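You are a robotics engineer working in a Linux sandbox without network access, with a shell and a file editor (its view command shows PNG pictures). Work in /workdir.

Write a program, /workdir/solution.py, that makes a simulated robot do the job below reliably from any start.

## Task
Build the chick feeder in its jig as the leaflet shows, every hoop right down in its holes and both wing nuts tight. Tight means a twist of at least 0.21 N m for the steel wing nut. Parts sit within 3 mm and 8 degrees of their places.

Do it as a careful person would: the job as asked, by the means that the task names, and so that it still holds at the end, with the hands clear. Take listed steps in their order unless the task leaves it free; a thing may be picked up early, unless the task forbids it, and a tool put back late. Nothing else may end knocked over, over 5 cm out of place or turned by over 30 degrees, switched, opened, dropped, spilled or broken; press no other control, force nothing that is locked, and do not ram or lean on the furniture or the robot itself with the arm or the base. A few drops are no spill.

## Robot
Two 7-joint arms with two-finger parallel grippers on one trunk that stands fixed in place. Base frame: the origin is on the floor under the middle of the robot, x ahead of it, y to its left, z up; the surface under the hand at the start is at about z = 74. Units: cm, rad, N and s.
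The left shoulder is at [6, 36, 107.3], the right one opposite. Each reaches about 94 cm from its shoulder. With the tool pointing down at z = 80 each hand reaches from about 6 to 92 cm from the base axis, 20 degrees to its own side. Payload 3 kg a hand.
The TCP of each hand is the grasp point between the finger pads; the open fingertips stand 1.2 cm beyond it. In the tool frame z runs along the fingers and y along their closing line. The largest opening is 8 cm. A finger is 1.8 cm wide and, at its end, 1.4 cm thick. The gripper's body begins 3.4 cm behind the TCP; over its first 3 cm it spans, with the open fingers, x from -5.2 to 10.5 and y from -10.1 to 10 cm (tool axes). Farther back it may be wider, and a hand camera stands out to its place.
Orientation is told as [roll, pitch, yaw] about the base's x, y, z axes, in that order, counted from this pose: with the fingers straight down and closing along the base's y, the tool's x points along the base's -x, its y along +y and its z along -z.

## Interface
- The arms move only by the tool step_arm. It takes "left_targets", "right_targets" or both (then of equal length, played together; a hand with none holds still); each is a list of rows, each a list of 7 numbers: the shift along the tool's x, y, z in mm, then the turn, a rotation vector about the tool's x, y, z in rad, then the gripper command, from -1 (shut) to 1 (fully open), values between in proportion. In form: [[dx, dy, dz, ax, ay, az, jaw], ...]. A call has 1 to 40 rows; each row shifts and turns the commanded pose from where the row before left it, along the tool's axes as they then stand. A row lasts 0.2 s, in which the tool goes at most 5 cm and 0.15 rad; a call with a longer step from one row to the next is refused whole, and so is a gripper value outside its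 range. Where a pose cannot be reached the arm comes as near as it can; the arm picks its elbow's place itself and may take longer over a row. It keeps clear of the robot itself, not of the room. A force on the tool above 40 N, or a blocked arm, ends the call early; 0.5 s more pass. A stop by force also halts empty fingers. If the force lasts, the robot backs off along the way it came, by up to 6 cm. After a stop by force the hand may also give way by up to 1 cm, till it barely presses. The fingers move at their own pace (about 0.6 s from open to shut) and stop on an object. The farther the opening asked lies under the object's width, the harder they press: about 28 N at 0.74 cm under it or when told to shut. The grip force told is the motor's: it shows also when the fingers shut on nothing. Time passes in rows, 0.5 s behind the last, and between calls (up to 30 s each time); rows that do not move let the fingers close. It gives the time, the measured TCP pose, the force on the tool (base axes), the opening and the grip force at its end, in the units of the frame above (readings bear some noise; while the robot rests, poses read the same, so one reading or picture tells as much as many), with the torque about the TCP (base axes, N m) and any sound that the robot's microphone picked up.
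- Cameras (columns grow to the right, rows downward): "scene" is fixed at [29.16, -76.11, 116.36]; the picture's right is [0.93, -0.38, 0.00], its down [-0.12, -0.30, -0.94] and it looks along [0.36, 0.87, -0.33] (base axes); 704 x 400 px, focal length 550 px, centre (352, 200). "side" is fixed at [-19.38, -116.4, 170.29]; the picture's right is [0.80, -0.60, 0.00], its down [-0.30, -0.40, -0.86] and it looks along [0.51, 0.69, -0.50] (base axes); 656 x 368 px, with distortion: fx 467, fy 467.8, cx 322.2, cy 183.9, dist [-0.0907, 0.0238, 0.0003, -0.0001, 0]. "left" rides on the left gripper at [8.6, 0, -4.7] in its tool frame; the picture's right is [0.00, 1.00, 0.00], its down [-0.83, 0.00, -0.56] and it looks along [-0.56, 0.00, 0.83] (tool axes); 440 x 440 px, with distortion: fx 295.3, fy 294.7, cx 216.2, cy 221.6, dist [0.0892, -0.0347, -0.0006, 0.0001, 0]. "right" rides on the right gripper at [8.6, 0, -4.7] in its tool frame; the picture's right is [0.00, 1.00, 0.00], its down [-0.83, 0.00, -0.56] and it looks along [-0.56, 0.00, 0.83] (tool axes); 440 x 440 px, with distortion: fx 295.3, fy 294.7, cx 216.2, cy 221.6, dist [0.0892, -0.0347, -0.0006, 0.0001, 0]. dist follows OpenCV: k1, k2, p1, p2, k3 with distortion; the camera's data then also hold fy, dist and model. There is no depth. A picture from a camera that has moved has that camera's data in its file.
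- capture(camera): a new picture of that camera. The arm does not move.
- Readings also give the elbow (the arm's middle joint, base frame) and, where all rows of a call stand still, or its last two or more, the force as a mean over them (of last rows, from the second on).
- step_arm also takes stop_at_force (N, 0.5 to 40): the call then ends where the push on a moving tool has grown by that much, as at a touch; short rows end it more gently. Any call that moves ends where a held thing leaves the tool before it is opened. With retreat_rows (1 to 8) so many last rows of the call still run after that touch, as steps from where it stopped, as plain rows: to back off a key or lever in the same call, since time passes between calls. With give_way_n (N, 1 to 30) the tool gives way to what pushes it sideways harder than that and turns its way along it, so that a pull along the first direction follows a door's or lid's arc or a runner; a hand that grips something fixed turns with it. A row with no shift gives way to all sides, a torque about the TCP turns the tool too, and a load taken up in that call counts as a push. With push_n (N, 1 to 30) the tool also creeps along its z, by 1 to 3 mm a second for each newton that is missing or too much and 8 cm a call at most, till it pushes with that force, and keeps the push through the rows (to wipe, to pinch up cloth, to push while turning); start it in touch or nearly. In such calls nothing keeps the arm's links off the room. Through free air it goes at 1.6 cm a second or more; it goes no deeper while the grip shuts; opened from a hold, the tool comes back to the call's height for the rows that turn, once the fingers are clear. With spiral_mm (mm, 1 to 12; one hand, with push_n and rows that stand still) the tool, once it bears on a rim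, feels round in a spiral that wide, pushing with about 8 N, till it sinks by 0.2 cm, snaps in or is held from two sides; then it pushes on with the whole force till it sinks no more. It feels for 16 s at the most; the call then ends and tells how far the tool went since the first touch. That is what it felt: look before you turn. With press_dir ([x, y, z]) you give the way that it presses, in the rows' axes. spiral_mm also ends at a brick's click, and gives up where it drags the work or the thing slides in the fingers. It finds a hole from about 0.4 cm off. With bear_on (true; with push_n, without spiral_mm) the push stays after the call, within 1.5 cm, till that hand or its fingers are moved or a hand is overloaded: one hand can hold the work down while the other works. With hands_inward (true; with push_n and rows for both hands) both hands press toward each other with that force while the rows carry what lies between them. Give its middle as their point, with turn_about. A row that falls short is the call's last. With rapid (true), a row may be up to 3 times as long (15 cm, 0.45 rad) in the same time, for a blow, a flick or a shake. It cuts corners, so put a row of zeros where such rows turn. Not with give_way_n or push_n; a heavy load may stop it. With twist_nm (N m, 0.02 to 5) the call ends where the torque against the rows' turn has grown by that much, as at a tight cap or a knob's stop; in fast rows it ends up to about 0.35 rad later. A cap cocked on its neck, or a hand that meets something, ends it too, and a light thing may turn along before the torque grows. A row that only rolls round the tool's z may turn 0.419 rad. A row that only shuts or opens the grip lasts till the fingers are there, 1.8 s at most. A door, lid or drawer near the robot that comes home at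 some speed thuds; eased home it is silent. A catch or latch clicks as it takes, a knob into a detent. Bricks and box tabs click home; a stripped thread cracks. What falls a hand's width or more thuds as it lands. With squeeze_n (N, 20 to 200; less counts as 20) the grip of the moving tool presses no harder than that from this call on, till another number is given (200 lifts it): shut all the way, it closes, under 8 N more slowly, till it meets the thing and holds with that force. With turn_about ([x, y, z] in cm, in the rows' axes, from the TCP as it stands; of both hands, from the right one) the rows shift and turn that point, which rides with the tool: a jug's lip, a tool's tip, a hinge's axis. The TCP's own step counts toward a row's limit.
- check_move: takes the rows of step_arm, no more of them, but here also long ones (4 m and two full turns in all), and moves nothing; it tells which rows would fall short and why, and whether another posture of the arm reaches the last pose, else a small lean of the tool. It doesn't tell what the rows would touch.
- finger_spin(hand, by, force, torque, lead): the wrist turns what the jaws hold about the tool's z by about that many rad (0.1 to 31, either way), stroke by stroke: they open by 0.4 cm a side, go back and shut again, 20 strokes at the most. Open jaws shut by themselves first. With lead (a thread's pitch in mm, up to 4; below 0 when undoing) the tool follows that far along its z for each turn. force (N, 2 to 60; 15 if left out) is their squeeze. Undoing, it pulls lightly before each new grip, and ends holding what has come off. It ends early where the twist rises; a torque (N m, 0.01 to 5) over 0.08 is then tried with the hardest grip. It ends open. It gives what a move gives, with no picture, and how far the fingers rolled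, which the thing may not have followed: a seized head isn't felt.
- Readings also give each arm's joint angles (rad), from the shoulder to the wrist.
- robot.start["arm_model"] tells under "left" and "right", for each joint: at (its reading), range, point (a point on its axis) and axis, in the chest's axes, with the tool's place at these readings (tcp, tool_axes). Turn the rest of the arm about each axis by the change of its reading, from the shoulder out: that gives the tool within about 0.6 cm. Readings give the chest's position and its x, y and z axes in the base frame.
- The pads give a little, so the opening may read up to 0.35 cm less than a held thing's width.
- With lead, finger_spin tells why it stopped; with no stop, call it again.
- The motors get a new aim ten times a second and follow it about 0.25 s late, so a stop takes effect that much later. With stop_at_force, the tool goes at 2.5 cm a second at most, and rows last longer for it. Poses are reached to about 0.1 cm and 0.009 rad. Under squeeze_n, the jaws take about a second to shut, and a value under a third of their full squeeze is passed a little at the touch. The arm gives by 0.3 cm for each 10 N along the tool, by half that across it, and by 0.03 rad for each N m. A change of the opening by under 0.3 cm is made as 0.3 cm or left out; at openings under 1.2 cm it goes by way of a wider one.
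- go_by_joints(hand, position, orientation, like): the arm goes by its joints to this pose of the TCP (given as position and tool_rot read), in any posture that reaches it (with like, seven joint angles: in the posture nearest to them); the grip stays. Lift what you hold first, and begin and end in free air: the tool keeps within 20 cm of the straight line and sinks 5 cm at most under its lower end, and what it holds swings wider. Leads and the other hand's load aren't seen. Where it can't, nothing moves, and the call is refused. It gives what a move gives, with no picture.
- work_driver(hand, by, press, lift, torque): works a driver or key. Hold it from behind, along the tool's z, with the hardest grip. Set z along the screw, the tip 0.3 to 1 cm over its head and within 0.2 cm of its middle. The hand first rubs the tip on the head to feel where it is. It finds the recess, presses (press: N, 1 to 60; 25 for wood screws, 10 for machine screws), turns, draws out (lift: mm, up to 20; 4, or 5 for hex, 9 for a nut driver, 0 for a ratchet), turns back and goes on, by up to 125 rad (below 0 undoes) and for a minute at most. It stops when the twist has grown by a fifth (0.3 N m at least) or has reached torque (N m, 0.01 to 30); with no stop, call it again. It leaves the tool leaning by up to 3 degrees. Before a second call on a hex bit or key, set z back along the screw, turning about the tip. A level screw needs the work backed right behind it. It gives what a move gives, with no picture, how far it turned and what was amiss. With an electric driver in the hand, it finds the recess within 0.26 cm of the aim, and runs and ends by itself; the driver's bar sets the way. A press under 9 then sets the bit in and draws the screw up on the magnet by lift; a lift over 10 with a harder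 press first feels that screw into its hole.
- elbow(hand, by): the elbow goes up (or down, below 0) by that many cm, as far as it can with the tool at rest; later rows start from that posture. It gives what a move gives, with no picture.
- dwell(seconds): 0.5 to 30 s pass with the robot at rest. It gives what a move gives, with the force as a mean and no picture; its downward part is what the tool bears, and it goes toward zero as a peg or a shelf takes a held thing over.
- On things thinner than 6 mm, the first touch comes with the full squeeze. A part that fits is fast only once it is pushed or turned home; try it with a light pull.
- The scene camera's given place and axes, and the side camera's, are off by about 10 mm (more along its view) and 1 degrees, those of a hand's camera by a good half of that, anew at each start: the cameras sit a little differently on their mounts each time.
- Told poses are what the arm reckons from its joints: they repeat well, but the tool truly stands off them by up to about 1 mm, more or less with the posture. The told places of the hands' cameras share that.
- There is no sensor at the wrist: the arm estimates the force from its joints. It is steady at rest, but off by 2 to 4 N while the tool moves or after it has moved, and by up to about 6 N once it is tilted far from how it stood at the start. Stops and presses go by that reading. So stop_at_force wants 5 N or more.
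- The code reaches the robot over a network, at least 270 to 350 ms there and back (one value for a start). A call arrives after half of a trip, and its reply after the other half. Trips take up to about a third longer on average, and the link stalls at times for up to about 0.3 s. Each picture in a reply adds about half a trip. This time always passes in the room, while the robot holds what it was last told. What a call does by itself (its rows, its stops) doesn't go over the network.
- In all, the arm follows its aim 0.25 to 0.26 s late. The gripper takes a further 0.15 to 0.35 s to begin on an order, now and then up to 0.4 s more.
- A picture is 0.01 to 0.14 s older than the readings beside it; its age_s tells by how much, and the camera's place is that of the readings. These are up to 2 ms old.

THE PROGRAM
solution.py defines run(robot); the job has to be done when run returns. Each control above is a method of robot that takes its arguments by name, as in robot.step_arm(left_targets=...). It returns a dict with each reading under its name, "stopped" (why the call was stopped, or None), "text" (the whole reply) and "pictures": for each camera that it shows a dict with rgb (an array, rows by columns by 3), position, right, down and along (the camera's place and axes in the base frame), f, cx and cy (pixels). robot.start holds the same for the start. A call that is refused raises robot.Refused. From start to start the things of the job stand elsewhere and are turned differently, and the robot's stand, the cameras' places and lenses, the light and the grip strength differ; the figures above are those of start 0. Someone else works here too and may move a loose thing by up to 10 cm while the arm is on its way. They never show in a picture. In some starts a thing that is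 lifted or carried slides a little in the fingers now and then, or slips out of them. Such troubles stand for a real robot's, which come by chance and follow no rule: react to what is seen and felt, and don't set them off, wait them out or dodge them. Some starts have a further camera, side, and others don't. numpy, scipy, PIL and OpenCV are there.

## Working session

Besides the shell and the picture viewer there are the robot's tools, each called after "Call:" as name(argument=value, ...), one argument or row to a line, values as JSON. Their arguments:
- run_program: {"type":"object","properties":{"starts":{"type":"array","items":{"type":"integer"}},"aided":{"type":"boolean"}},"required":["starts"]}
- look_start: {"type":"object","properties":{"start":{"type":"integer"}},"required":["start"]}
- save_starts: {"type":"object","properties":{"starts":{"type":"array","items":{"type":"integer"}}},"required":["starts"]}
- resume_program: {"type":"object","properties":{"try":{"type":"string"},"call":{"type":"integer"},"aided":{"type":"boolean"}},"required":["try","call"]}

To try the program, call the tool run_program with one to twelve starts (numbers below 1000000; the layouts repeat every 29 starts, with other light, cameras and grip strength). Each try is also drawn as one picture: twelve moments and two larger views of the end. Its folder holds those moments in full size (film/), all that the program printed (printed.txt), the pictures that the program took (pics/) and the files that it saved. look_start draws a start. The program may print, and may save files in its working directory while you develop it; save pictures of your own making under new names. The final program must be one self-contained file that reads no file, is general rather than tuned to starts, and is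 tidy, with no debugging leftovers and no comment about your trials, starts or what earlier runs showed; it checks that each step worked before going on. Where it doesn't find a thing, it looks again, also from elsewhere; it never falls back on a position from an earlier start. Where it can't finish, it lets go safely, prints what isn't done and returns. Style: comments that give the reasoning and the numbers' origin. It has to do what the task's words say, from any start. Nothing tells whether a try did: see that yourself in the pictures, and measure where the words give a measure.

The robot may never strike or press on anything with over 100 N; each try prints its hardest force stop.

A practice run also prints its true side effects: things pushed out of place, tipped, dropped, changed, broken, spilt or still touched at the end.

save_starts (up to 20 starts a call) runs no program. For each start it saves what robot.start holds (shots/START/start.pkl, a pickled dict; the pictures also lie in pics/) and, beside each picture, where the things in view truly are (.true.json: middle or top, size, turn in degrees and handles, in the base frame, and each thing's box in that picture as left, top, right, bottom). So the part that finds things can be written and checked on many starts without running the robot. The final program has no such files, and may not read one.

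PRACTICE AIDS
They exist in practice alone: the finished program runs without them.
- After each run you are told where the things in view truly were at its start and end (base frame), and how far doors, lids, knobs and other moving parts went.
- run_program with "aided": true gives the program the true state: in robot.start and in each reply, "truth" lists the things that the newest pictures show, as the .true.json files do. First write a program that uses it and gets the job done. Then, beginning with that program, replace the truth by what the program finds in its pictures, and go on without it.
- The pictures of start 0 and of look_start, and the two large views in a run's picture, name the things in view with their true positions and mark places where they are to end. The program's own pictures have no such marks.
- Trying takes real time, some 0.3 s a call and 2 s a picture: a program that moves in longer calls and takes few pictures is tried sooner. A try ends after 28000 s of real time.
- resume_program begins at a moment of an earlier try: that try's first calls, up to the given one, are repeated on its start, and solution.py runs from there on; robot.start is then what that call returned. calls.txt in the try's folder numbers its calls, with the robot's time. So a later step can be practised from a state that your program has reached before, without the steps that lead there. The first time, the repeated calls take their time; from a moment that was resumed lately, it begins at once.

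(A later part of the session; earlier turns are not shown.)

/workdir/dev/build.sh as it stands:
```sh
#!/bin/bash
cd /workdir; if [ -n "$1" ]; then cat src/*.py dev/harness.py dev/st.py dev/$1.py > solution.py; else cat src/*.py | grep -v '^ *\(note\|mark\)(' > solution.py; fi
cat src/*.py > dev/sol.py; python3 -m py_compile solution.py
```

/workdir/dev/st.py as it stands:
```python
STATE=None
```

```bash
cd /workdir && cat src/70_nuts.py; cat dev/n.sh dev/u.py dev/sv.py dev/state.py
```

```text
# ------------------------------------------------------------- the wing nuts

BETWEEN_TIPS = WING_LEVEL * Z


def resting(R):
    """A nut with some axes that rests on the level z = 0, with the middle of its wing tips over the origin."""
    points = (NUT.outline.points - BETWEEN_TIPS) @ R.T
    return Pose(-R @ BETWEEN_TIPS - points[:, 2].min() * Z, R)


# It stands, lies with its wings level, lies rolled onto either wing, or lies on both wings with its base up.
STANDING, LYING, *ASKEW = [resting(turn(X, tilt) @ turn(Z, spin)) for tilt, spin in ((0, 0), (90, 0), (90, 19), (90, -19), (117, 0))]
# Near the bench the hand can pitch from -27 degrees, where its camera comes near it, to 46, where
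# the box on its back does.  That turns a lying nut to within 17 degrees of upright; it falls the rest.
LOW_PITCH, HIGH_PITCH = -27, 46
BY_TIPS = list(itertools.product((-90, 90), (-12, 0, 12, HIGH_PITCH), [0]))
# A nut may lie so near the jig that the fingers only fit if they take it with part of their width.
ANY_WAY = list(itertools.product(range(0, 360, 15), (-24, -17, -9, 0, 8, 16, 26, 38), (0, -0.4, 0.4, -0.65, 0.65)))
FEEDER = solid(([-12.6, -3.6, 0], [12.6, 3.6, 4.6]), ([-12.6, -2, 0], [12.6, 2, 8.6]))   # all that will stand on the trough


def off_the_bench(rest, ways):
    """How to take a resting nut in some ways (yaw, pitch, aside): midway between the points that the pads will meet."""
    points, found = rest(NUT.outline.points), []
    for yaw, pitch, aside in ways:
        along = points @ heading(yaw + 90)
        ends = [np.average(points, axis=0, weights=np.exp(k * along / 0.08)) for k in (-1, 1)]
        askew = abs((ends[1] - ends[0]) @ heading(yaw))
        middle = (ends[0] + ends[1]) / 2 + aside * heading(yaw)
        found.append(grip_at(at_height(middle, pad_height(pitch)), yaw, pitch, 2 * askew + 10 * aside ** 2, rest))
    return Handling(found, 4.2, (2.5 if ways is BY_TIPS else 1.0, 3.3), grounded=rest.R[2, 2] < 0.7)


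def fit_nut(bench, nut, views, level):
    """The best (merit, pose) for a nut that stands or lies on a level, near where it is thought to be."""
    others, blockers, fits = bench.standing([nut]), bench.blockers([nut]), []
    # The sides of an upright nut mirror the wood; only what faces up looks like steel.
    tops = [piece[piece[:, 2] > low] for piece, low in zip(NUT_PIECES, (0.9, 1.6, 1.6))]
    for rest in [STANDING, LYING] + ASKEW:
        pieces, yaws = (tops, range(0, 180, 15)) if rest is STANDING else (NUT_PIECES, range(0, 360, 15))
        for share, guess in match_shape(views, pieces, "steel", [flat(level * Z, yaw) @ rest for yaw in yaws], nut.middle, 3.0, others)[:2]:
            place = lambda v: sliding(guess)(v).nudged([0, 0, 0, 0, 0, np.radians(v[3])]).shifted(v[4] * Z)
            spin = 6 if abs(rest.R[2, 2]) < 0.1 else 0.01
            pose, edges = fit_outline(views, NUT.outline, place, np.array([0.1, 0.1, 6, spin, 0.05]), (5, 3, 2, 1.5),
                                      lambda pose: NUT.solids(pose) + blockers)
            fits.append((edges + 0.2 * share, pose))
    note(f"study {[round(float(f[0]), 2) for f in fits]}")
    return max(fits, key=lambda fit: fit[0])


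def study_nut(bench, nut):
    """Finds out from close by where a nut is, and returns how it rests."""
    hand = max(bench.hands, key=lambda hand: min(hand.slack(Pose(nut.middle + 8 * Z, down())), 8) - norm(hand.aim.p - nut.middle) / 8)
    views, level = close_looks(bench, hand, nut, at_height(nut.middle, bench.height + 0.7)), hand.trough.p[2] - RIM
    merit, pose = fit_nut(bench, nut, views, level) if views else (0, None)
    note(f"  {hand.side} {pose and np.round(pose(Z), 1)} {pose and np.round(pose.R[2], 2)}")
    if merit < 0.78:                     # nuts reach 0.9 and more, other things 0.7 at the most
        if nut.part is NUT_SPOT:
            bench.add("blemish", NUT_SPOT, nut.pose)   # so that the next search passes over it
        raise Mishap(nut, "is not where it seemed to be")
    rest = resting(turn(Z, -pose.yaw) @ pose.R)
    nut.part, nut.pose = NUT, flat(at_height(pose(BETWEEN_TIPS), level), pose.yaw) @ rest
    return rest


def beside_feeder(bench, nut):
    return np.vstack([bench.cloud([nut]), bench.trough.pose(FEEDER.cloud)])


def ease(bench, pose, handling, hands, cloud):
    return min(effort(bench, hand, pose @ hold.inv(), handling.opening, cloud) for hand in hands for _, hold in handling.grips)


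def free_spots(bench, nut, rest, handling, hands):
    """Pairs (cost, flat pose) on the near half of the bench where one of some hands could take a resting nut."""
    cloud, spots = beside_feeder(bench, nut), []
    for x, y in itertools.product((38, 44, 50, 58), range(-42, 43, 7)):
        space = norm(cloud[:, :2] - [x, y]).min()
        for yaw in range(0, 360, 45) if space > 5 else ():
            spot = flat([x, y, bench.height], yaw)
            cost = ease(bench, spot @ rest, handling, hands, cloud)
            if cost < np.inf:
                spots.append((cost + want(space, 13, 0.03) + norm(spot.p - nut.pose.p) / 20, spot))
    return sorted(spots, key=lambda spot: spot[0])


def stand_up(bench, nut, hand):
    """Moves and turns a nut until it stands upright where a hand can take it.  Returns False if it is hemmed in."""
    to_stud = STANDING, HANDLING["nut"], [hand]
    to_turn = LYING, off_the_bench(LYING, [(-90, HIGH_PITCH, 0)]), bench.hands
    for _ in range(8):
        rest = study_nut(bench, nut)
        tilt = np.degrees(np.arccos(np.clip(rest.R[2, 2], -1, 1)))
        # Each option: the ways to take it, the angle to turn it up by, and what has to be possible afterward.
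        if tilt > 100:
            options = [(BY_TIPS, tilt - 90, to_turn), (ANY_WAY, 0, to_turn)]
        elif tilt > 45:
            options = [(BY_TIPS, HIGH_PITCH - LOW_PITCH, to_stud), (ANY_WAY, 0, to_turn)]
        elif ease(bench, nut.pose, HANDLING["nut"], [hand], beside_feeder(bench, nut)) > 2:
            options = [(ANY_WAY, 0, to_stud)]
        else:
            return True
        for ways, angle, next_step in options:
            handling, release = off_the_bench(rest, ways), resting(turn(X, -angle) @ rest.R)
            targets = [(cost, spot @ release) for cost, spot in free_spots(bench, nut, *next_step)]
            choice = plan(bench, [nut], handling, targets)
            if choice and (ways is ANY_WAY or choice[0] < 13):
                break
        else:
            return False
        cost, mover, _, hold, index = choice
        note(f"plan nut move {mover.side} {cost:.1f} turn {angle:.0f} to {np.round(targets[index][1].p)} {targets[index][1].yaw:.0f} pitch {angle_between((nut.pose @ hold.inv()).R, down(mover.split(nut.pose @ hold.inv())[0])):.0f} yaw {mover.split(nut.pose @ hold.inv())[0]:.0f}")
        pick(bench, mover, nut, hold, handling)
        set_down(bench, mover, targets[index][1], handling.opening)
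    return False


def stand_nuts_up(bench):
    """Done before all else, as the hoops would bar the way to a nut that lies beside the jig."""
    for hand in bench.hands:
        persist(bench, lambda: stand_up(bench, loose(bench, "nut", lambda nut: nut.part is NUT_SPOT)[0], hand))


class Spanner:
    """A hand at a stud.  It leans away from the bracket, which lets it swing 45 degrees to either side."""

    SWING, OPENING = 45, 3.9
    TRAVEL, TURNS = 0.58, 6              # from the thread's start down to the bracket; M6 has a pitch of 1 mm

    def __init__(self, bench, hand, nut):
        self.bench, self.hand, self.nut = bench, hand, nut
        self.start = nut.seat.p          # where the nut met the thread
        self.swing, self.sunk = 0.0, 0.0

    @property
    def yaw(self):
        return self.hand.trough.yaw + (180 if self.start[0] > 0 else 0)

    def tool(self, swing, rise=0.0):
        # The pads span the wing tips and the top of the body; 2.5 mm inward, their lowest corner clears the jig.
        R = down(self.yaw + swing, NUT_PITCH)
        pad = self.hand.trough(self.start) + (1.5 - 0.75 * self.sunk + rise) * Z + 0.25 * heading(self.yaw + swing)
        return Pose(pad - R @ PAD, R)

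    def turn_to(self, swing, step=8.0, **options):
        swings = np.linspace(self.swing, swing, int(np.ceil(abs(swing - self.swing) / step)) + 1)[1:]
        stopped = self.hand.follow([self.tool(s) for s in swings], **options)
        self.swing = wrap(self.hand.split(self.hand.pose)[0] - self.yaw) if stopped else swing
        return stopped

    def wings(self):
        """Looks at the nut from above.  Returns the swing at which the pads are parallel to its wings."""
        bench, hand, nut = self.bench, self.hand, self.nut
        hand.jaw = self.OPENING
        hand.follow(hand.line(self.tool(self.swing, 2.5), 1.0) + hand.swing(self.tool(0, 5), self.tool(self.swing, 2.5)))
        self.swing, view = 0.0, hand.look()
        blockers = bench.blockers([nut]) + hand.solids()
        follow_trough(bench, hand, view, bench.blockers([bench.trough]) + hand.solids())
        boxes, fits = (lambda pose: NUT.solids(pose) + blockers), []
        guesses = [hand.trough @ flat(self.start - self.sunk * Z, yaw) for yaw in range(0, 180, 10)]
        for guess in sorted(guesses, key=lambda pose: -support([view], NUT.outline.placed(pose), boxes(pose), 3)[0])[:4]:
            fits.append(fit_outline([view], NUT.outline, lambda v: sliding(guess)(v).shifted(v[3] * Z),
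                                    np.array([0.08, 0.08, 5, 0.08]), (5, 3, 2, 1.5), boxes))
        pose, share = max(fits, key=lambda fit: fit[1])
        note(f"wings {[round(f[1], 2) for f in fits]} {np.round(hand.trough.inv()(pose.p) - self.start, 2)} {pose.yaw:.0f} {[(t['centre'], t['yaw'], t['tilt']) for t in truths(hand, 'nut') if norm(t['centre'] - nut.pose.p) < 3]}")
        if share < 0.55:
            nut.seat = None
            raise Mishap(nut, "is not on its stud")
        return wrap(pose.yaw - self.yaw - 40, 180) + 40

    def come_down(self, swing):
        self.hand.follow(self.hand.swing(self.tool(swing, 2.5)))
        self.hand.settle(self.tool(swing))
        self.swing = swing

    def spin_down(self):
        """Quarter turns, on the wing tips and on the body by turns, until the nut is nearly seated."""
        self.wings()
        self.come_down(0)
        turned = 0.0
        while turned < 360 * self.TURNS - 140:
            start = self.swing
            self.hand.grip(0)
            self.sunk = self.TRAVEL * (turned + 90) / (360 * self.TURNS)
            stiff = self.turn_to(-self.SWING, twist_nm=0.45)
            note(f"stroke {turned:.0f} {start:.0f}->{self.swing:.0f} w {self.hand.opening} M {self.hand.moment[2]:.2f} F {self.hand.force}")
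            self.hand.grip(self.OPENING)
            if stiff:
                break
            turned += start - self.swing
            self.turn_to(self.SWING)

    def tighten(self):
        """Short strokes, in which the pads' edges drive the wings, until the nut twice withstands the twist."""
        hand, held = self.hand, 0
        for _ in range(50):
            # The edges meet the wings 33 degrees past parallel; 15 degrees on, a fast nut has pried the jaws open.
            self.come_down(float(np.clip(self.wings() - 20, 28 - self.SWING, self.SWING)))
            hand.grip(0)
            start, width = self.swing, hand.opening
            self.turn_to(start - 28, 3, twist_nm=0.9)
            loaded, pried, force = hand.moment[2], hand.opening - width, hand.force
            hand.grip(self.OPENING)
            # The told moment is off by up to 0.2 N m after a move, but the same before and after letting go.
            twist = loaded - hand.moment[2]
            note(f"tighten {start:.0f}->{self.swing:.0f} w {width} pried {pried:.2f} twist {twist:.2f} F {force} {hand.force}")
            held += twist > 0.3
            if held == 3:
                self.sunk = self.TRAVEL
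                self.nut.seat = flat(self.start - self.TRAVEL * Z, self.wings() + self.yaw - hand.trough.yaw)
                return
        raise Trouble("the nut does not get tight")


def screw_on(bench, hand, seats):
    """Puts a nut on the stud on a hand's side and tightens it."""
    handling = HANDLING["nut"]
    nut = min(loose(bench, "nut"), key=lambda nut: (nut.pose.R[2, 2] < 0.7, ease(bench, nut.pose, handling, [hand], bench.cloud())))
    choice = stand_up(bench, nut, hand) and plan(bench, [nut], handling, [(0, bench.trough.pose @ seat) for seat in seats], [hand])
    if not choice:
        raise Trouble("no hand can get at the nut")
    pick(bench, hand, nut, choice[3], handling)
    insert(bench, hand, seats[choice[4]], handling)
    mark(bench, "screw")
    spanner = Spanner(bench, hand, nut)
    spanner.spin_down()
    mark(bench, "tighten")
    spanner.tighten()
#!/bin/bash
# n.sh run start [grep -v pattern]
grep -v "${3:-^$}" /workdir/runs/$(printf %03d $1)*_start$2/notes.txt | sed 's/stopped in row//; s/the force on the tool changed by as much as was asked; the commanded pose now l//; s/the torque grew by the amount asked; the commanded pose is now the measured one/TQ/' | cut -c1-${W:-170}
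import sys,pickle,glob,cv2,numpy as np
sys.path.insert(0,'/workdir/dev')
from sol import *
from truth import truth
import sol; sol.note=lambda t:print(t); sol.mark=lambda *a:None
np.set_printoptions(suppress=True,precision=3,linewidth=200)
def load(run,start=None):
    f=glob.glob(f'/workdir/runs/{int(run):03d}_start{"*" if start is None else start}/log.pkl')[0]; return pickle.load(open(f,'rb'))
def starts(run): return sorted(int(f.split('start')[1].split('/')[0]) for f in glob.glob(f'/workdir/runs/{int(run):03d}_start*/log.pkl'))
def mont(ims,cols,out='/workdir/dev/a.png'):
    ims=[cv2.cvtColor(i,cv2.COLOR_GRAY2BGR) if i.ndim==2 else i for i in ims]
    h=max(i.shape[0] for i in ims); w=max(i.shape[1] for i in ims)
    ims=[cv2.copyMakeBorder(i,0,h-i.shape[0],0,w-i.shape[1],0) for i in ims]
    while len(ims)%cols: ims.append(ims[0]*0)
    cv2.imwrite(out,np.vstack([np.hstack(ims[i:i+cols]) for i in range(0,len(ims),cols)]))
def V(l,mount=None): return View(l['pic'],l['mount'] if mount is None else mount,l['open'],l.get('hues'))
def draw(v,pts=(),sc=1.,box=None,txt='',gam=.8,pts2=()):
    im=v.rgb[:,:,::-1]; x0=y0=0
    if box is not None:
        x0,y0,x1,y1=[int(b) for b in box]; im=cv2.getRectSubPix(np.ascontiguousarray(im),(x1-x0,y1-y0),((x0+x1-1)/2,(y0+y1-1)/2))
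    im=cv2.resize(im,None,fx=sc,fy=sc,interpolation=cv2.INTER_CUBIC if sc>=1 else cv2.INTER_AREA)
    im=(255*(im/255.)**gam).astype(np.uint8)
    for P,col in ((pts,(0,255,0)),(pts2,(0,0,255))):
      if len(P):
        for u in v.project(np.array(P).reshape(-1,3)):
            c=(u-[x0,y0]+.5)*sc-.5; cv2.circle(im,(int(c[0]*16),int(c[1]*16)),12,col,-1,cv2.LINE_AA,4)
    if txt: cv2.putText(im,txt,(3,13),0,.45,(0,255,255),1)
    return im
def around(v,p,half): u=v.project(p); return (u[0]-half,u[1]-half,u[0]+half,u[1]+half)
def grid(v,o,ex,ey,w,h,res=.02,step=.5,gam=.75,txt=''):
    nx,ny=int(w/res/2),int(h/res/2)
    a,b=np.meshgrid(np.arange(-nx,nx+1)*res,-np.arange(-ny,ny+1)*res)
    im=v.sample(v.rgb,np.array(o)+a[...,None]*ex+b[...,None]*ey)[:,:,::-1]; im=(255*(im/255.)**gam).astype(np.uint8).copy()
    for i in range(-60,61):
        for j in range(-60,61):
            u,t=int(round(i*step/res+nx)),int(round(-j*step/res+ny))
            if 0<=u<=2*nx and 0<=t<=2*ny: cv2.circle(im,(u,t),2 if (i%2==0 and j%2==0) else 1,(0,0,255) if i==0 or j==0 else (0,255,0),-1)
    if txt: cv2.putText(im,txt,(3,13),0,.45,(0,255,255),1)
    return im
def TT(l): return Pose(*l['trough'])
def tr(run,s,name): return [t for t in pickle.load(open(f'/workdir/runs/{int(run):03d}_start{s}/truth.pkl','rb')) if t['name']==name]
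def drawo(v,o,sc=1,box=None,txt='',boxes=(),anywhere=False,gam=.8):
    idx=edge_profiles(v,o,1,boxes,anywhere)[0]; return draw(v,o.points[idx],sc,box,txt,gam)
def survey_views(run,s):
    L=load(run,s)
    if run==10:
        M=pickle.load(open('/workdir/dev/m10.pkl','rb')); return [V(l,M[s,l['side']][0]) for l in L if l['tag']=='survey'],flat(*M[s,'left'][1:])
    return [V(l) for l in L if l['tag']=='survey'],TT(L[-1])
def hues_of(run,s,side,T,mount):
    shots=[V(l,mount) for l in load(run,s) if l['side']==side and l['tag'] in('cal','calibrate')]
    ar=patch(Pose([0,0,-RIM]),24,16,.5); areas=patch(Pose([0,0,FLOOR]),11,2,.5),ar[np.abs(ar[...,1])>8][None]
    return [np.median(np.vstack([v.sample(v.hue,T(a))[v.shows(v.project(T(a)))] for v in shots]),axis=0) for a in areas]
def survey2(run,s):
    vs,T=survey_views(run,s)
    for side,part in (('right',vs[:4]),('left',vs[4:])):
        m=Rotation.from_matrix((part[0].told.inv()@part[0].cam).R).as_rotvec(); m=np.r_[(part[0].told.inv()@part[0].cam).p,m]
        h=hues_of(run,s,side,T,m)
        for v in part: v.hues=h
    return vs,T
from u import *
class FakeBench(Bench):
    def __init__(s,h): s.things=[]; s.height=h; s.hands=[]
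def bench_of(run,s,i=0):
    import sol
    S=pickle.load(open(f'/workdir/runs/{run:03d}_start{s}/marks.pkl','rb'))[i]
    B=FakeBench(S['height'])
    for n,p,P,_,seat,tight in S['things']:
        t=B.add(n,getattr(sol,p),Pose(*P)); t.seat=seat and Pose(*seat)
    B.trough=B.things[0]
    for side,d in zip(('left','right'),S['hands']):
        h=Hand.__new__(Hand); h.side=side; h.sign=1 if side=='left' else -1; h.held=None; h.trough=Pose(*d['trough']); h.aim=h.pose=Pose(*d['aim']); B.hands.append(h); setattr(B,side,h)
    return B
CENTRES={}
for f in sorted(glob.glob('/workdir/runs/*_start*/log.pkl')):
    st=int(f.split('start')[1].split('/')[0])%29
    if st in CENTRES: continue
    try:
        L=pickle.load(open(f,'rb'))
        if L and L[-1].get('trough'): CENTRES[st]=L[-1]['trough'][0]
    except Exception: pass
def final_bench(s):
    """state at nut time from the truth"""
    import sol
    B=FakeBench(74.); T=truth(s); g=lambda n:[t for t in T if t['name']==n]
    c=CENTRES[s]; TP=flat([c[0],c[1],79.35],90)
    B.trough=B.add('trough',TROUGH,TP)
    for n,seats in (('partition',PARTITION_SEATS),('hoop',HOOP_SEATS),('bracket',BRACKET_SEATS)):
        for x in seats: B.add(n,PARTS[n],TP@x[0]).seat=x[0]
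    h=g('wire hoop'); B.add('rack',RACK,flat(at_height(np.mean([x['centre'] for x in h],0),74),h[0]['yaw']))
    p=g('trough partition'); B.add('block',BLOCK,flat(at_height(np.mean([x['centre'] for x in p],0),74),p[0]['yaw']))
    b=g('red spinner bar')[0]; B.add('bar',BAR,flat(at_height(b['centre'],74.85),b['yaw']))
    B.add('leaflet',LEAFLET,flat([c[0]+25.5,c[1],74],-90)@Pose([0,0,0],turn(X,-LEAFLET_LEAN)))
    for n in g('steel wing nut'):
        P=flat(at_height(n['centre'],74),n['yaw'])
        B.add('nut',NUT,P@LYING@Pose(-Z) if n['tilt'] else P)
    for side in ('left','right'):
        h=Hand.__new__(Hand); h.side=side; h.sign=1 if side=='left' else -1; h.held=None; h.trough=TP; B.hands.append(h); setattr(B,side,h)
    return B
"""state.py run start [label-index]: lists marks with their call numbers, or writes dev/st.py"""
import sys,pickle,glob,re
d=glob.glob(f'/workdir/runs/{int(sys.argv[1]):03d}*_start{sys.argv[2]}')[0]
M=pickle.load(open(d+'/marks.pkl','rb'))
calls=[l for l in open(d+'/calls.txt')]
def callno(t):
    best=None
    for l in calls:
        m=re.match(r'\s*(\d+)\D+?([\d.]+)',l)
        if m and float(m.group(2))<=t+0.051: best=int(m.group(1))
    return best
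if len(sys.argv)<4:
    print(' | '.join(f"{i}:{m['label']}@{callno(m['t'])}" for i,m in enumerate(M)))
else:
    m=M[int(sys.argv[3])]; open('/workdir/dev/st.py','w').write('STATE='+repr(m).replace('np.float64','float')+'\n'); print(d,m['label'],'call',callno(m['t']),m['t'])
```

```bash
cd /workdir && dev/build.sh e11 && nproc
```

```text
2
```

Call:
run_program(
  starts=[0,1,5,20],
  aided=true,
)

```text
start 0: the program ran to its end; ended at 1201 s after 600 calls; force stops 0; side effects: none; picture: runs/022_start0/film.png
truly, at the start (base frame, cm): trough partition middle [52.9, 24.0, 77.2], turned -100.0 degrees; trough partition middle [52.2, 20.1, 77.2], turned -100.0 degrees; wire hoop middle [82.2, 28.4, 77.5], turned -91.0 degrees; wire hoop middle [82.1, 25.1, 77.5], turned -91.0 degrees; wire hoop middle [82.0, 21.9, 77.5], turned -91.0 degrees; wire hoop middle [82.0, 18.7, 77.5], turned -91.0 degrees; wire hoop middle [81.9, 15.5, 77.5], turned -91.0 degrees; wire hoop middle [81.8, 12.4, 77.5], turned -91.0 degrees; wire hoop middle [81.8, 9.1, 77.5], turned -91.0 degrees; wire hoop middle [81.7, 6.0, 77.5], turned -91.0 degrees; fork bracket middle [48.6, -26.8, 80.2], turned 18.0 degrees; fork bracket middle [61.9, -33.5, 80.2], turned -109.0 degrees; red spinner bar middle [82.6, -13.4, 74.8], turned -93.0 degrees; steel wing nut middle [72.2, -2.3, 75.0], turned -84.0 degrees; steel wing nut middle [71.8, -13.7, 74.7], turned 79.0 degrees; partition block middle [52.6, 22.1, 75.0], turned -100.0 degrees
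truly, at the end (base frame, cm): trough partition middle [51.7, 22.9, 77.2], turned -105.0 degrees; trough partition middle [50.8, 19.0, 77.2], turned -105.0 degrees; wire hoop middle [82.2, 28.4, 77.5], turned -91.0 degrees; wire hoop middle [82.1, 25.1, 77.5], turned -91.0 degrees; wire hoop middle [82.0, 21.9, 77.5], turned -91.0 degrees; wire hoop middle [82.0, 18.7, 77.5], turned -91.0 degrees; wire hoop middle [81.9, 15.5, 77.5], turned -91.0 degrees; wire hoop middle [81.8, 12.4, 77.5], turned -91.0 degrees; wire hoop middle [81.8, 9.1, 77.5], turned -91.0 degrees; wire hoop middle [81.7, 6.0, 77.5], turned -91.0 degrees; fork bracket middle [64.2, 13.5, 81.7], turned 94.0 degrees; fork bracket middle [63.9, -17.4, 81.7], turned -82.0 degrees; red spinner bar middle [82.6, -13.4, 74.8], turned -93.0 degrees; steel wing nut middle [64.1, 14.7, 76.7], turned 133.0 degrees; steel wing nut middle [64.0, -18.5, 76.7], turned 63.0 degrees; partition block middle [51.3, 21.0, 75.0], turned -105.0 degrees
missing []
the nut slipped out of the jaws: looking again
the nut is not on its stud: looking again
the nut is not where it seemed to be: looking again
the nut is not where it seemed to be: looking again
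the nut is not where it seemed to be: looking again
the nut is not where it seemed to be: looking again
the nut is not where it seemed to be: looking again
the nut is not where it seemed to be: looking again
TROUBLE the nut is not to be found

start 1: the program ran to its end; ended at 943 s after 505 calls; force stops 0; side effects: none; picture: runs/022_start1/film.png
truly, at the start (base frame, cm): trough partition middle [51.3, 15.6, 77.2], turned -100.0 degrees; trough partition middle [50.6, 11.7, 77.2], turned -100.0 degrees; wire hoop middle [75.8, 7.0, 77.5], turned -89.0 degrees; wire hoop middle [75.8, 3.7, 77.5], turned -89.0 degrees; wire hoop middle [75.9, 0.5, 77.5], turned -89.0 degrees; wire hoop middle [76.0, -2.7, 77.5], turned -89.0 degrees; wire hoop middle [76.1, -5.9, 77.5], turned -89.0 degrees; wire hoop middle [76.2, -9.0, 77.5], turned -89.0 degrees; wire hoop middle [76.2, -12.3, 77.5], turned -89.0 degrees; wire hoop middle [76.3, -15.4, 77.5], turned -89.0 degrees; fork bracket middle [51.3, -38.7, 80.2], turned -86.0 degrees; fork bracket middle [62.4, -48.1, 80.2], turned -7.0 degrees; red spinner bar middle [84.1, -35.3, 74.8], turned 14.0 degrees; steel wing nut middle [67.3, -11.5, 74.7], turned 170.0 degrees; steel wing nut middle [71.4, -22.2, 74.7], turned 14.0 degrees; partition block middle [50.9, 13.7, 75.0], turned -100.0 degrees
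truly, at the end (base frame, cm): trough partition middle [50.9, 16.0, 77.2], turned -99.0 degrees; trough partition middle [50.3, 12.1, 77.2], turned -99.0 degrees; wire hoop middle [75.8, 7.0, 77.5], turned -89.0 degrees; wire hoop middle [75.8, 3.7, 77.5], turned -89.0 degrees; wire hoop middle [75.9, 0.5, 77.5], turned -89.0 degrees; wire hoop middle [76.0, -2.7, 77.5], turned -89.0 degrees; wire hoop middle [76.1, -5.9, 77.5], turned -89.0 degrees; wire hoop middle [76.2, -9.0, 77.5], turned -89.0 degrees; wire hoop middle [76.2, -12.3, 77.5], turned -89.0 degrees; wire hoop middle [76.3, -15.4, 77.5], turned -89.0 degrees; fork bracket middle [59.1, -27.2, 81.7], turned -90.0 degrees; fork bracket middle [59.5, 12.7, 76.7], turned -47.0 degrees; red spinner bar middle [84.1, -35.3, 74.8], turned 14.0 degrees; steel wing nut middle [38.0, -14.1, 74.6], turned 0.0 degrees; steel wing nut middle [57.6, 2.6, 76.1], turned -44.0 degrees; partition block middle [50.6, 14.0, 75.0], turned -99.0 degrees
missing []
the nut was not between the jaws: looking again
the nut was not between the jaws: looking again
the nut slipped out of the jaws: looking again
the nut is not where it seemed to be: looking again
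the nut is not where it seemed to be: looking again
the nut is not where it seemed to be: looking again
the nut is not where it seemed to be: looking again
the nut is not where it seemed to be: looking again
the nut is not where it seemed to be: looking again
the nut is not where it seemed to be: looking again
TROUBLE a step went wrong 8 times

start 5: the program ran to its end; ended at 1261 s after 670 calls; force stops 0; side effects: none; picture: runs/022_start5/film.png
truly, at the start (base frame, cm): trough partition middle [56.9, 28.3, 77.2], turned -123.0 degrees; trough partition middle [54.7, 24.9, 77.2], turned -123.0 degrees; wire hoop middle [75.7, 20.4, 77.5], turned -95.0 degrees; wire hoop middle [75.4, 17.2, 77.5], turned -95.0 degrees; wire hoop middle [75.2, 14.0, 77.5], turned -95.0 degrees; wire hoop middle [74.9, 10.8, 77.5], turned -95.0 degrees; wire hoop middle [74.6, 7.6, 77.5], turned -95.0 degrees; wire hoop middle [74.4, 4.5, 77.5], turned -95.0 degrees; wire hoop middle [74.1, 1.2, 77.5], turned -95.0 degrees; wire hoop middle [73.9, -1.9, 77.5], turned -95.0 degrees; fork bracket middle [45.0, -21.7, 80.2], turned -158.0 degrees; fork bracket middle [52.6, -46.6, 80.2], turned -77.0 degrees; red spinner bar middle [78.2, -24.4, 74.8], turned -90.0 degrees; steel wing nut middle [71.5, -22.7, 74.7], turned -70.0 degrees; steel wing nut middle [72.8, -16.4, 74.7], turned -134.0 degrees; partition block middle [55.8, 26.6, 75.0], turned -123.0 degrees
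truly, at the end (base frame, cm): trough partition middle [56.9, 28.3, 77.2], turned -123.0 degrees; trough partition middle [54.7, 24.9, 77.2], turned -123.0 degrees; wire hoop middle [75.7, 20.4, 77.5], turned -95.0 degrees; wire hoop middle [75.4, 17.2, 77.5], turned -95.0 degrees; wire hoop middle [75.2, 14.0, 77.5], turned -95.0 degrees; wire hoop middle [74.9, 10.8, 77.5], turned -95.0 degrees; wire hoop middle [74.6, 7.6, 77.5], turned -95.0 degrees; wire hoop middle [74.4, 4.5, 77.5], turned -95.0 degrees; wire hoop middle [74.1, 1.2, 77.5], turned -95.0 degrees; wire hoop middle [73.9, -1.9, 77.5], turned -95.0 degrees; fork bracket middle [56.7, 8.6, 81.7], turned 100.0 degrees; fork bracket middle [58.8, -22.3, 81.7], turned -90.0 degrees; red spinner bar middle [78.2, -24.4, 74.8], turned -90.0 degrees; steel wing nut middle [33.0, -42.6, 75.0], turned 96.0 degrees; steel wing nut middle [58.9, 9.7, 76.7], turned -76.0 degrees; partition block middle [55.8, 26.6, 75.0], turned -123.0 degrees
missing []
the nut is not where it seemed to be: looking again
the nut could not be reached without touching something: looking again
the nut could not be reached without touching something: looking again
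the nut could not be reached without touching something: looking again
the nut could not be reached without touching something: looking again
the nut could not be reached without touching something: looking again
the nut could not be reached without touching something: looking again
the nut could not be reached without touching something: looking again
the nut could not be reached without touching something: looking again
the nut could not be reached without touching something: looking again
the nut could not be reached without touching something: looking again
the nut could not be reached without touching something: looking again
the nut could not be reached without touching something: looking again
the nut could not be reached without touching something: looking again
the nut could not be reached without touching something: looking again
the nut could not be reached without touching something: looking again
TROUBLE a step went wrong 8 times

start 20: the program ran to its end; ended at 1210 s after 579 calls; force stops 0; side effects: none; picture: runs/022_start20/film.png
truly, at the start (base frame, cm): trough partition middle [53.7, 36.7, 77.2], turned -107.0 degrees; trough partition middle [52.5, 32.9, 77.2], turned -107.0 degrees; wire hoop middle [81.8, 28.6, 77.5], turned -98.0 degrees; wire hoop middle [81.4, 25.4, 77.5], turned -98.0 degrees; wire hoop middle [81.0, 22.2, 77.5], turned -98.0 degrees; wire hoop middle [80.5, 19.0, 77.5], turned -98.0 degrees; wire hoop middle [80.1, 15.8, 77.5], turned -98.0 degrees; wire hoop middle [79.7, 12.8, 77.5], turned -98.0 degrees; wire hoop middle [79.2, 9.5, 77.5], turned -98.0 degrees; wire hoop middle [78.8, 6.4, 77.5], turned -98.0 degrees; fork bracket middle [53.3, -9.6, 80.2], turned -146.0 degrees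; fork bracket middle [50.7, -29.9, 80.2], turned 138.0 degrees; red spinner bar middle [82.6, -13.8, 74.8], turned -90.0 degrees; steel wing nut middle [73.4, -16.7, 74.7], turned -76.0 degrees; steel wing nut middle [72.0, -5.3, 74.7], turned -100.0 degrees; feeder trough middle [64.0, 3.0, 77.3], turned -90.0 degrees
truly, at the end (base frame, cm): trough partition middle [53.7, 36.7, 77.2], turned -107.0 degrees; trough partition middle [52.5, 32.9, 77.2], turned -107.0 degrees; wire hoop middle [81.8, 28.6, 77.5], turned -98.0 degrees; wire hoop middle [81.4, 25.4, 77.5], turned -98.0 degrees; wire hoop middle [81.0, 22.2, 77.5], turned -98.0 degrees; wire hoop middle [80.5, 19.0, 77.5], turned -98.0 degrees; wire hoop middle [80.1, 15.8, 77.5], turned -98.0 degrees; wire hoop middle [79.7, 12.8, 77.5], turned -98.0 degrees; wire hoop middle [79.2, 9.5, 77.5], turned -98.0 degrees; wire hoop middle [78.8, 6.4, 77.5], turned -98.0 degrees; fork bracket middle [63.9, -12.4, 81.7], turned -86.0 degrees; fork bracket middle [64.2, 18.4, 81.7], turned 93.0 degrees; red spinner bar middle [82.6, -13.8, 74.8], turned -90.0 degrees; steel wing nut middle [64.1, -13.5, 76.7], turned 136.0 degrees; steel wing nut middle [64.1, 19.7, 76.7], turned -47.0 degrees; partition block middle [53.1, 34.8, 75.0], turned -107.0 degrees
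missing []
```

```bash
cd /workdir; W=200 dev/n.sh 22 0 'stroke\|trough \|refit\|study' | tail -n +14 | cut -c1-190
```

```text
  89 #24 bar [ 82.643 -13.297  74.85 ] 86.4
  89 #24 bracket [ 61.549 -34.594  74.   ] -108.8
  89 #24 bracket [ 49.769 -26.384  74.   ] 17.5
  89 #24 nut [72.4 -2.4 74. ] 120.0
  89 #24 nut [ 72.  -13.2  74. ] 90.0
 102 #26   right [72.2 -2.4 74.9] [0. 0. 1.]
 102 #26 plan nut move right 4.5 turn 0 to [44.  0. 74.] 90 pitch 0 yaw 5
 135 #29 grip 2.98
 155 #31   right [44.1  0.1 74.9] [0. 0. 1.]
 164 #33   right [ 71.7 -13.7  74.7] [-0.03  1.    0.  ]
 164 #33 plan nut move right 6.5 turn 0 to [ 49. -42.  75.] 90 pitch 8 yaw 3
 190 #36 STOP  5 (right hand):  [ 72.54 -13.85  75.31] F[0.  0.6 1.8]
 190 #36 ground -0.17 [0.  0.6 1.8]
 192 #36 grip 2.98
 212 #38   right [ 49.7 -42.3  74.7] [0.36 0.93 0.  ]
 212 #38 plan nut move right 6.5 turn 73 to [ 50. -42.  74.] 110 pitch 46 yaw 1
 232 #41 STOP  4 (right hand):  [ 50.33 -42.32  75.48] F[-2.4 -0.2  2.3]
 232 #41 ground -0.16 [-2.4 -0.2  2.3]
 234 #41 grip 2.88
 240 #41 STOP  1 (right hand): the held thing left the tool; the commanded pose is now the measured one [ 49.39 -41.96  77.05] F[0.9 1.5 1.6]
 240 #41 MISHAP the nut slipped out of the jaws
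 251 #45   right [ 49.8 -42.3  74.9] [0. 0. 1.]
 251 #45 plan bracket right 1.2 [ 49.8 -26.4  74. ] pitch 0 yaw -73
 266 #48 grip 0.17
 272 #49 hold bracket 0.85 [-0.09 -0.06 -0.08] [-0.3  0.5 -0.1]
 275 #50 hold bracket 0.85 [0.06 0.04 0.1 ] [ 0.1 -0.2 -0.2]
 282 #50 probe [0. 0. 0.] False 0.41 F [-0.2  0.4  0.4]
 285 #50 home False -0.00 F [-1.1 -0.9  3.6]
 291 #50 plan bracket right 1.0 [ 61.5 -34.6  74. ] pitch 0 yaw -19
 304 #53 grip 0.17
 308 #54 hold bracket 0.84 [ 0.03  0.14 -0.17] [ 1.3 -0.2  0.1]
 310 #55 hold bracket 0.86 [-0.04 -0.07  0.11] [-0.6  0.2 -0.2]
 317 #55 probe [0. 0. 0.] False 0.43 F [0.1 1.  1.4]
 320 #55 home False -0.12 F [-0.8  0.5  4.8]
 331 #57   right [44.1  0.1 74.9] [0. 0. 1.]
 355 #60 grip 2.98
 362 #61 hold nut 0.85 [-0.   -0.   -0.05] [-0.  -0.1  0. ]
 364 #62 hold nut 0.86 [ 0.02 -0.   -0.  ] [-0.  -0.2  0.1]
 370 #62 probe [0. 0. 0.] False 0.46 F [-2.4 -2.6 -0.8]
 372 #62 home False -0.02 F [-3.1 -0.5  5.7]
 380 #63 wings [0.79, 0.79, 0.79, 0.77] [ 0.09  0.02 -0.06] -179 [([64.0, 14.7, 77.3], -180.0, 0)]
 609 #64 wings [0.69, 0.69, 0.47, 0.49] [ 0.09  0.   -0.62] 115 [([64.1, 14.6, 76.7], -66.0, 0)]
 619 #64 tighten 5->-23 w 1.22 pried 0.00 twist 0.02 F [-5.6 -0.2  0.5] [-1.  -2.2  0.4]
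 621 #65 wings [0.79, 0.79, 0.46, 0.49] [ 0.08  0.02 -0.64] 86 [([64.1, 14.6, 76.7], -94.0, 0)]
 633 #65 tighten -17->-45 w 1.25 pried 0.00 twist 0.03 F [-7.1  0.9  0.6] [-1.8 -1.3 -1.1]
 635 #66 wings [0.43, 0.46, 0.65, 0.48] [ 0.09  0.01 -0.64] -117 [([64.1, 14.6, 76.7], -116.0, 0)]
 646 #66 tighten -17->-45 w 1.25 pried 0.02 twist 0.02 F [-8.7 -0.9  1.2] [-2.6 -1.8 -0.4]
 649 #67 wings [0.74, 0.57, 0.57, 0.45] [ 0.1   0.02 -0.61] -145 [([64.1, 14.6, 76.7], -145.0, 0)]
 659 #67 tighten 45->17 w 2.95 pried 0.00 twist 0.01 F [-4.4 -2.8  2.4] [-4.1 -2.1  1.7]
 661 #68 wings [0.64, 0.73, 0.53, 0.53] [ 0.12  0.01 -0.66] -173 [([64.1, 14.6, 76.7], -173.0, 0)]
 672 #68 tighten 45->17 w 1.39 pried 0.15 twist 0.47 F [ 2.3 -4.6  1.7] [-2.8 -2.2  1.4]
 674 #69 wings [0.51, 0.66, 0.49, 0.37] [ 0.08  0.01 -0.63] 143 [([63.9, 14.7, 76.7], 144.0, 0)]
 685 #69 tighten 33->5 w 1.25 pried 0.43 twist 0.53 F [ 8.4 -4.4 -1. ] [-1.  -1.5  0. ]
 687 #70 wings [0.71, 0.71, 0.42, 0.36] [ 0.11  0.02 -0.64] 136 [([63.9, 14.7, 76.7], 136.0, 0)]
 698 #70 tighten 26->-2 w 1.22 pried 0.56 twist 0.45 F [ 5.1 -7.6  0.4] [-1.3 -1.1 -1.1]
 700 #71 wings [0.72, 0.72, 0.45, 0.42] [ 0.1   0.01 -0.65] 134 [([63.9, 14.7, 76.7], 134.0, 0)]
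 707 #73   right [ 49.8 -42.3  74.9] [0. 0. 1.]
 737 #76 grip 2.98
 745 #77 hold nut 0.65 [-0.02  0.    0.07] [-0.   0.1 -0. ]
 747 #78 hold nut 0.75 [-0.01 -0.    0.03] [-0. -0.  0.]
 752 #78 probe [0. 0. 0.] False 0.47 F [-0.6  0.4  2.3]
 753 #78 STOP  5 (right hand):  [ 63.94 -18.73  78.01] F[-0.5  0.3  1.4]
 753 #78 home True 0.02 F [-0.5  0.3  1.4]
 760 #79 wings [0.7, 0.71, 0.68, 0.63] [-0.   -0.01 -0.04] -176 [([64.0, -18.5, 77.3], 1.0, 0)]
 984 #80 wings [0.75, 0.56, 0.75, 0.54] [-0.05  0.02 -0.58] 113 [([64.0, -18.5, 76.7], 113.0, 0)]
 994 #80 tighten 4->-24 w 1.22 pried 0.00 twist 0.04 F [ 0.4 -1.4  0.2] [-0.2 -0.4  0.2]
 996 #81 wings [0.62, 0.61, 0.45, 0.45] [-0.04 -0.02 -0.58] -96 [([64.0, -18.5, 76.7], 85.0, 0)]
1007 #81 tighten -17->-45 w 1.25 pried -0.03 twist -0.03 F [2.8 0.6 1.4] [1.5 0.7 1.6]
1010 #82 wings [0.55, 0.53, 0.36, 0.37] [-0.06 -0.01 -0.61] -118 [([64.0, -18.5, 76.7], 63.0, 0)]
1010 #82 MISHAP the nut is not on its stud
1074 #95   right [ 96.3 -19.4  75. ] [0. 0. 1.]
1074 #95 MISHAP the nut is not where it seemed to be
1079 #97   right None None
1079 #97 MISHAP the nut is not where it seemed to be
1085 #99   right None None
1085 #99 MISHAP the nut is not where it seemed to be
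1090 #101   right None None
1090 #101 MISHAP the nut is not where it seemed to be
1095 #103   right None None
1095 #103 MISHAP the nut is not where it seemed to be
1100 #105   right None None
1100 #105 MISHAP the nut is not where it seemed to be
```

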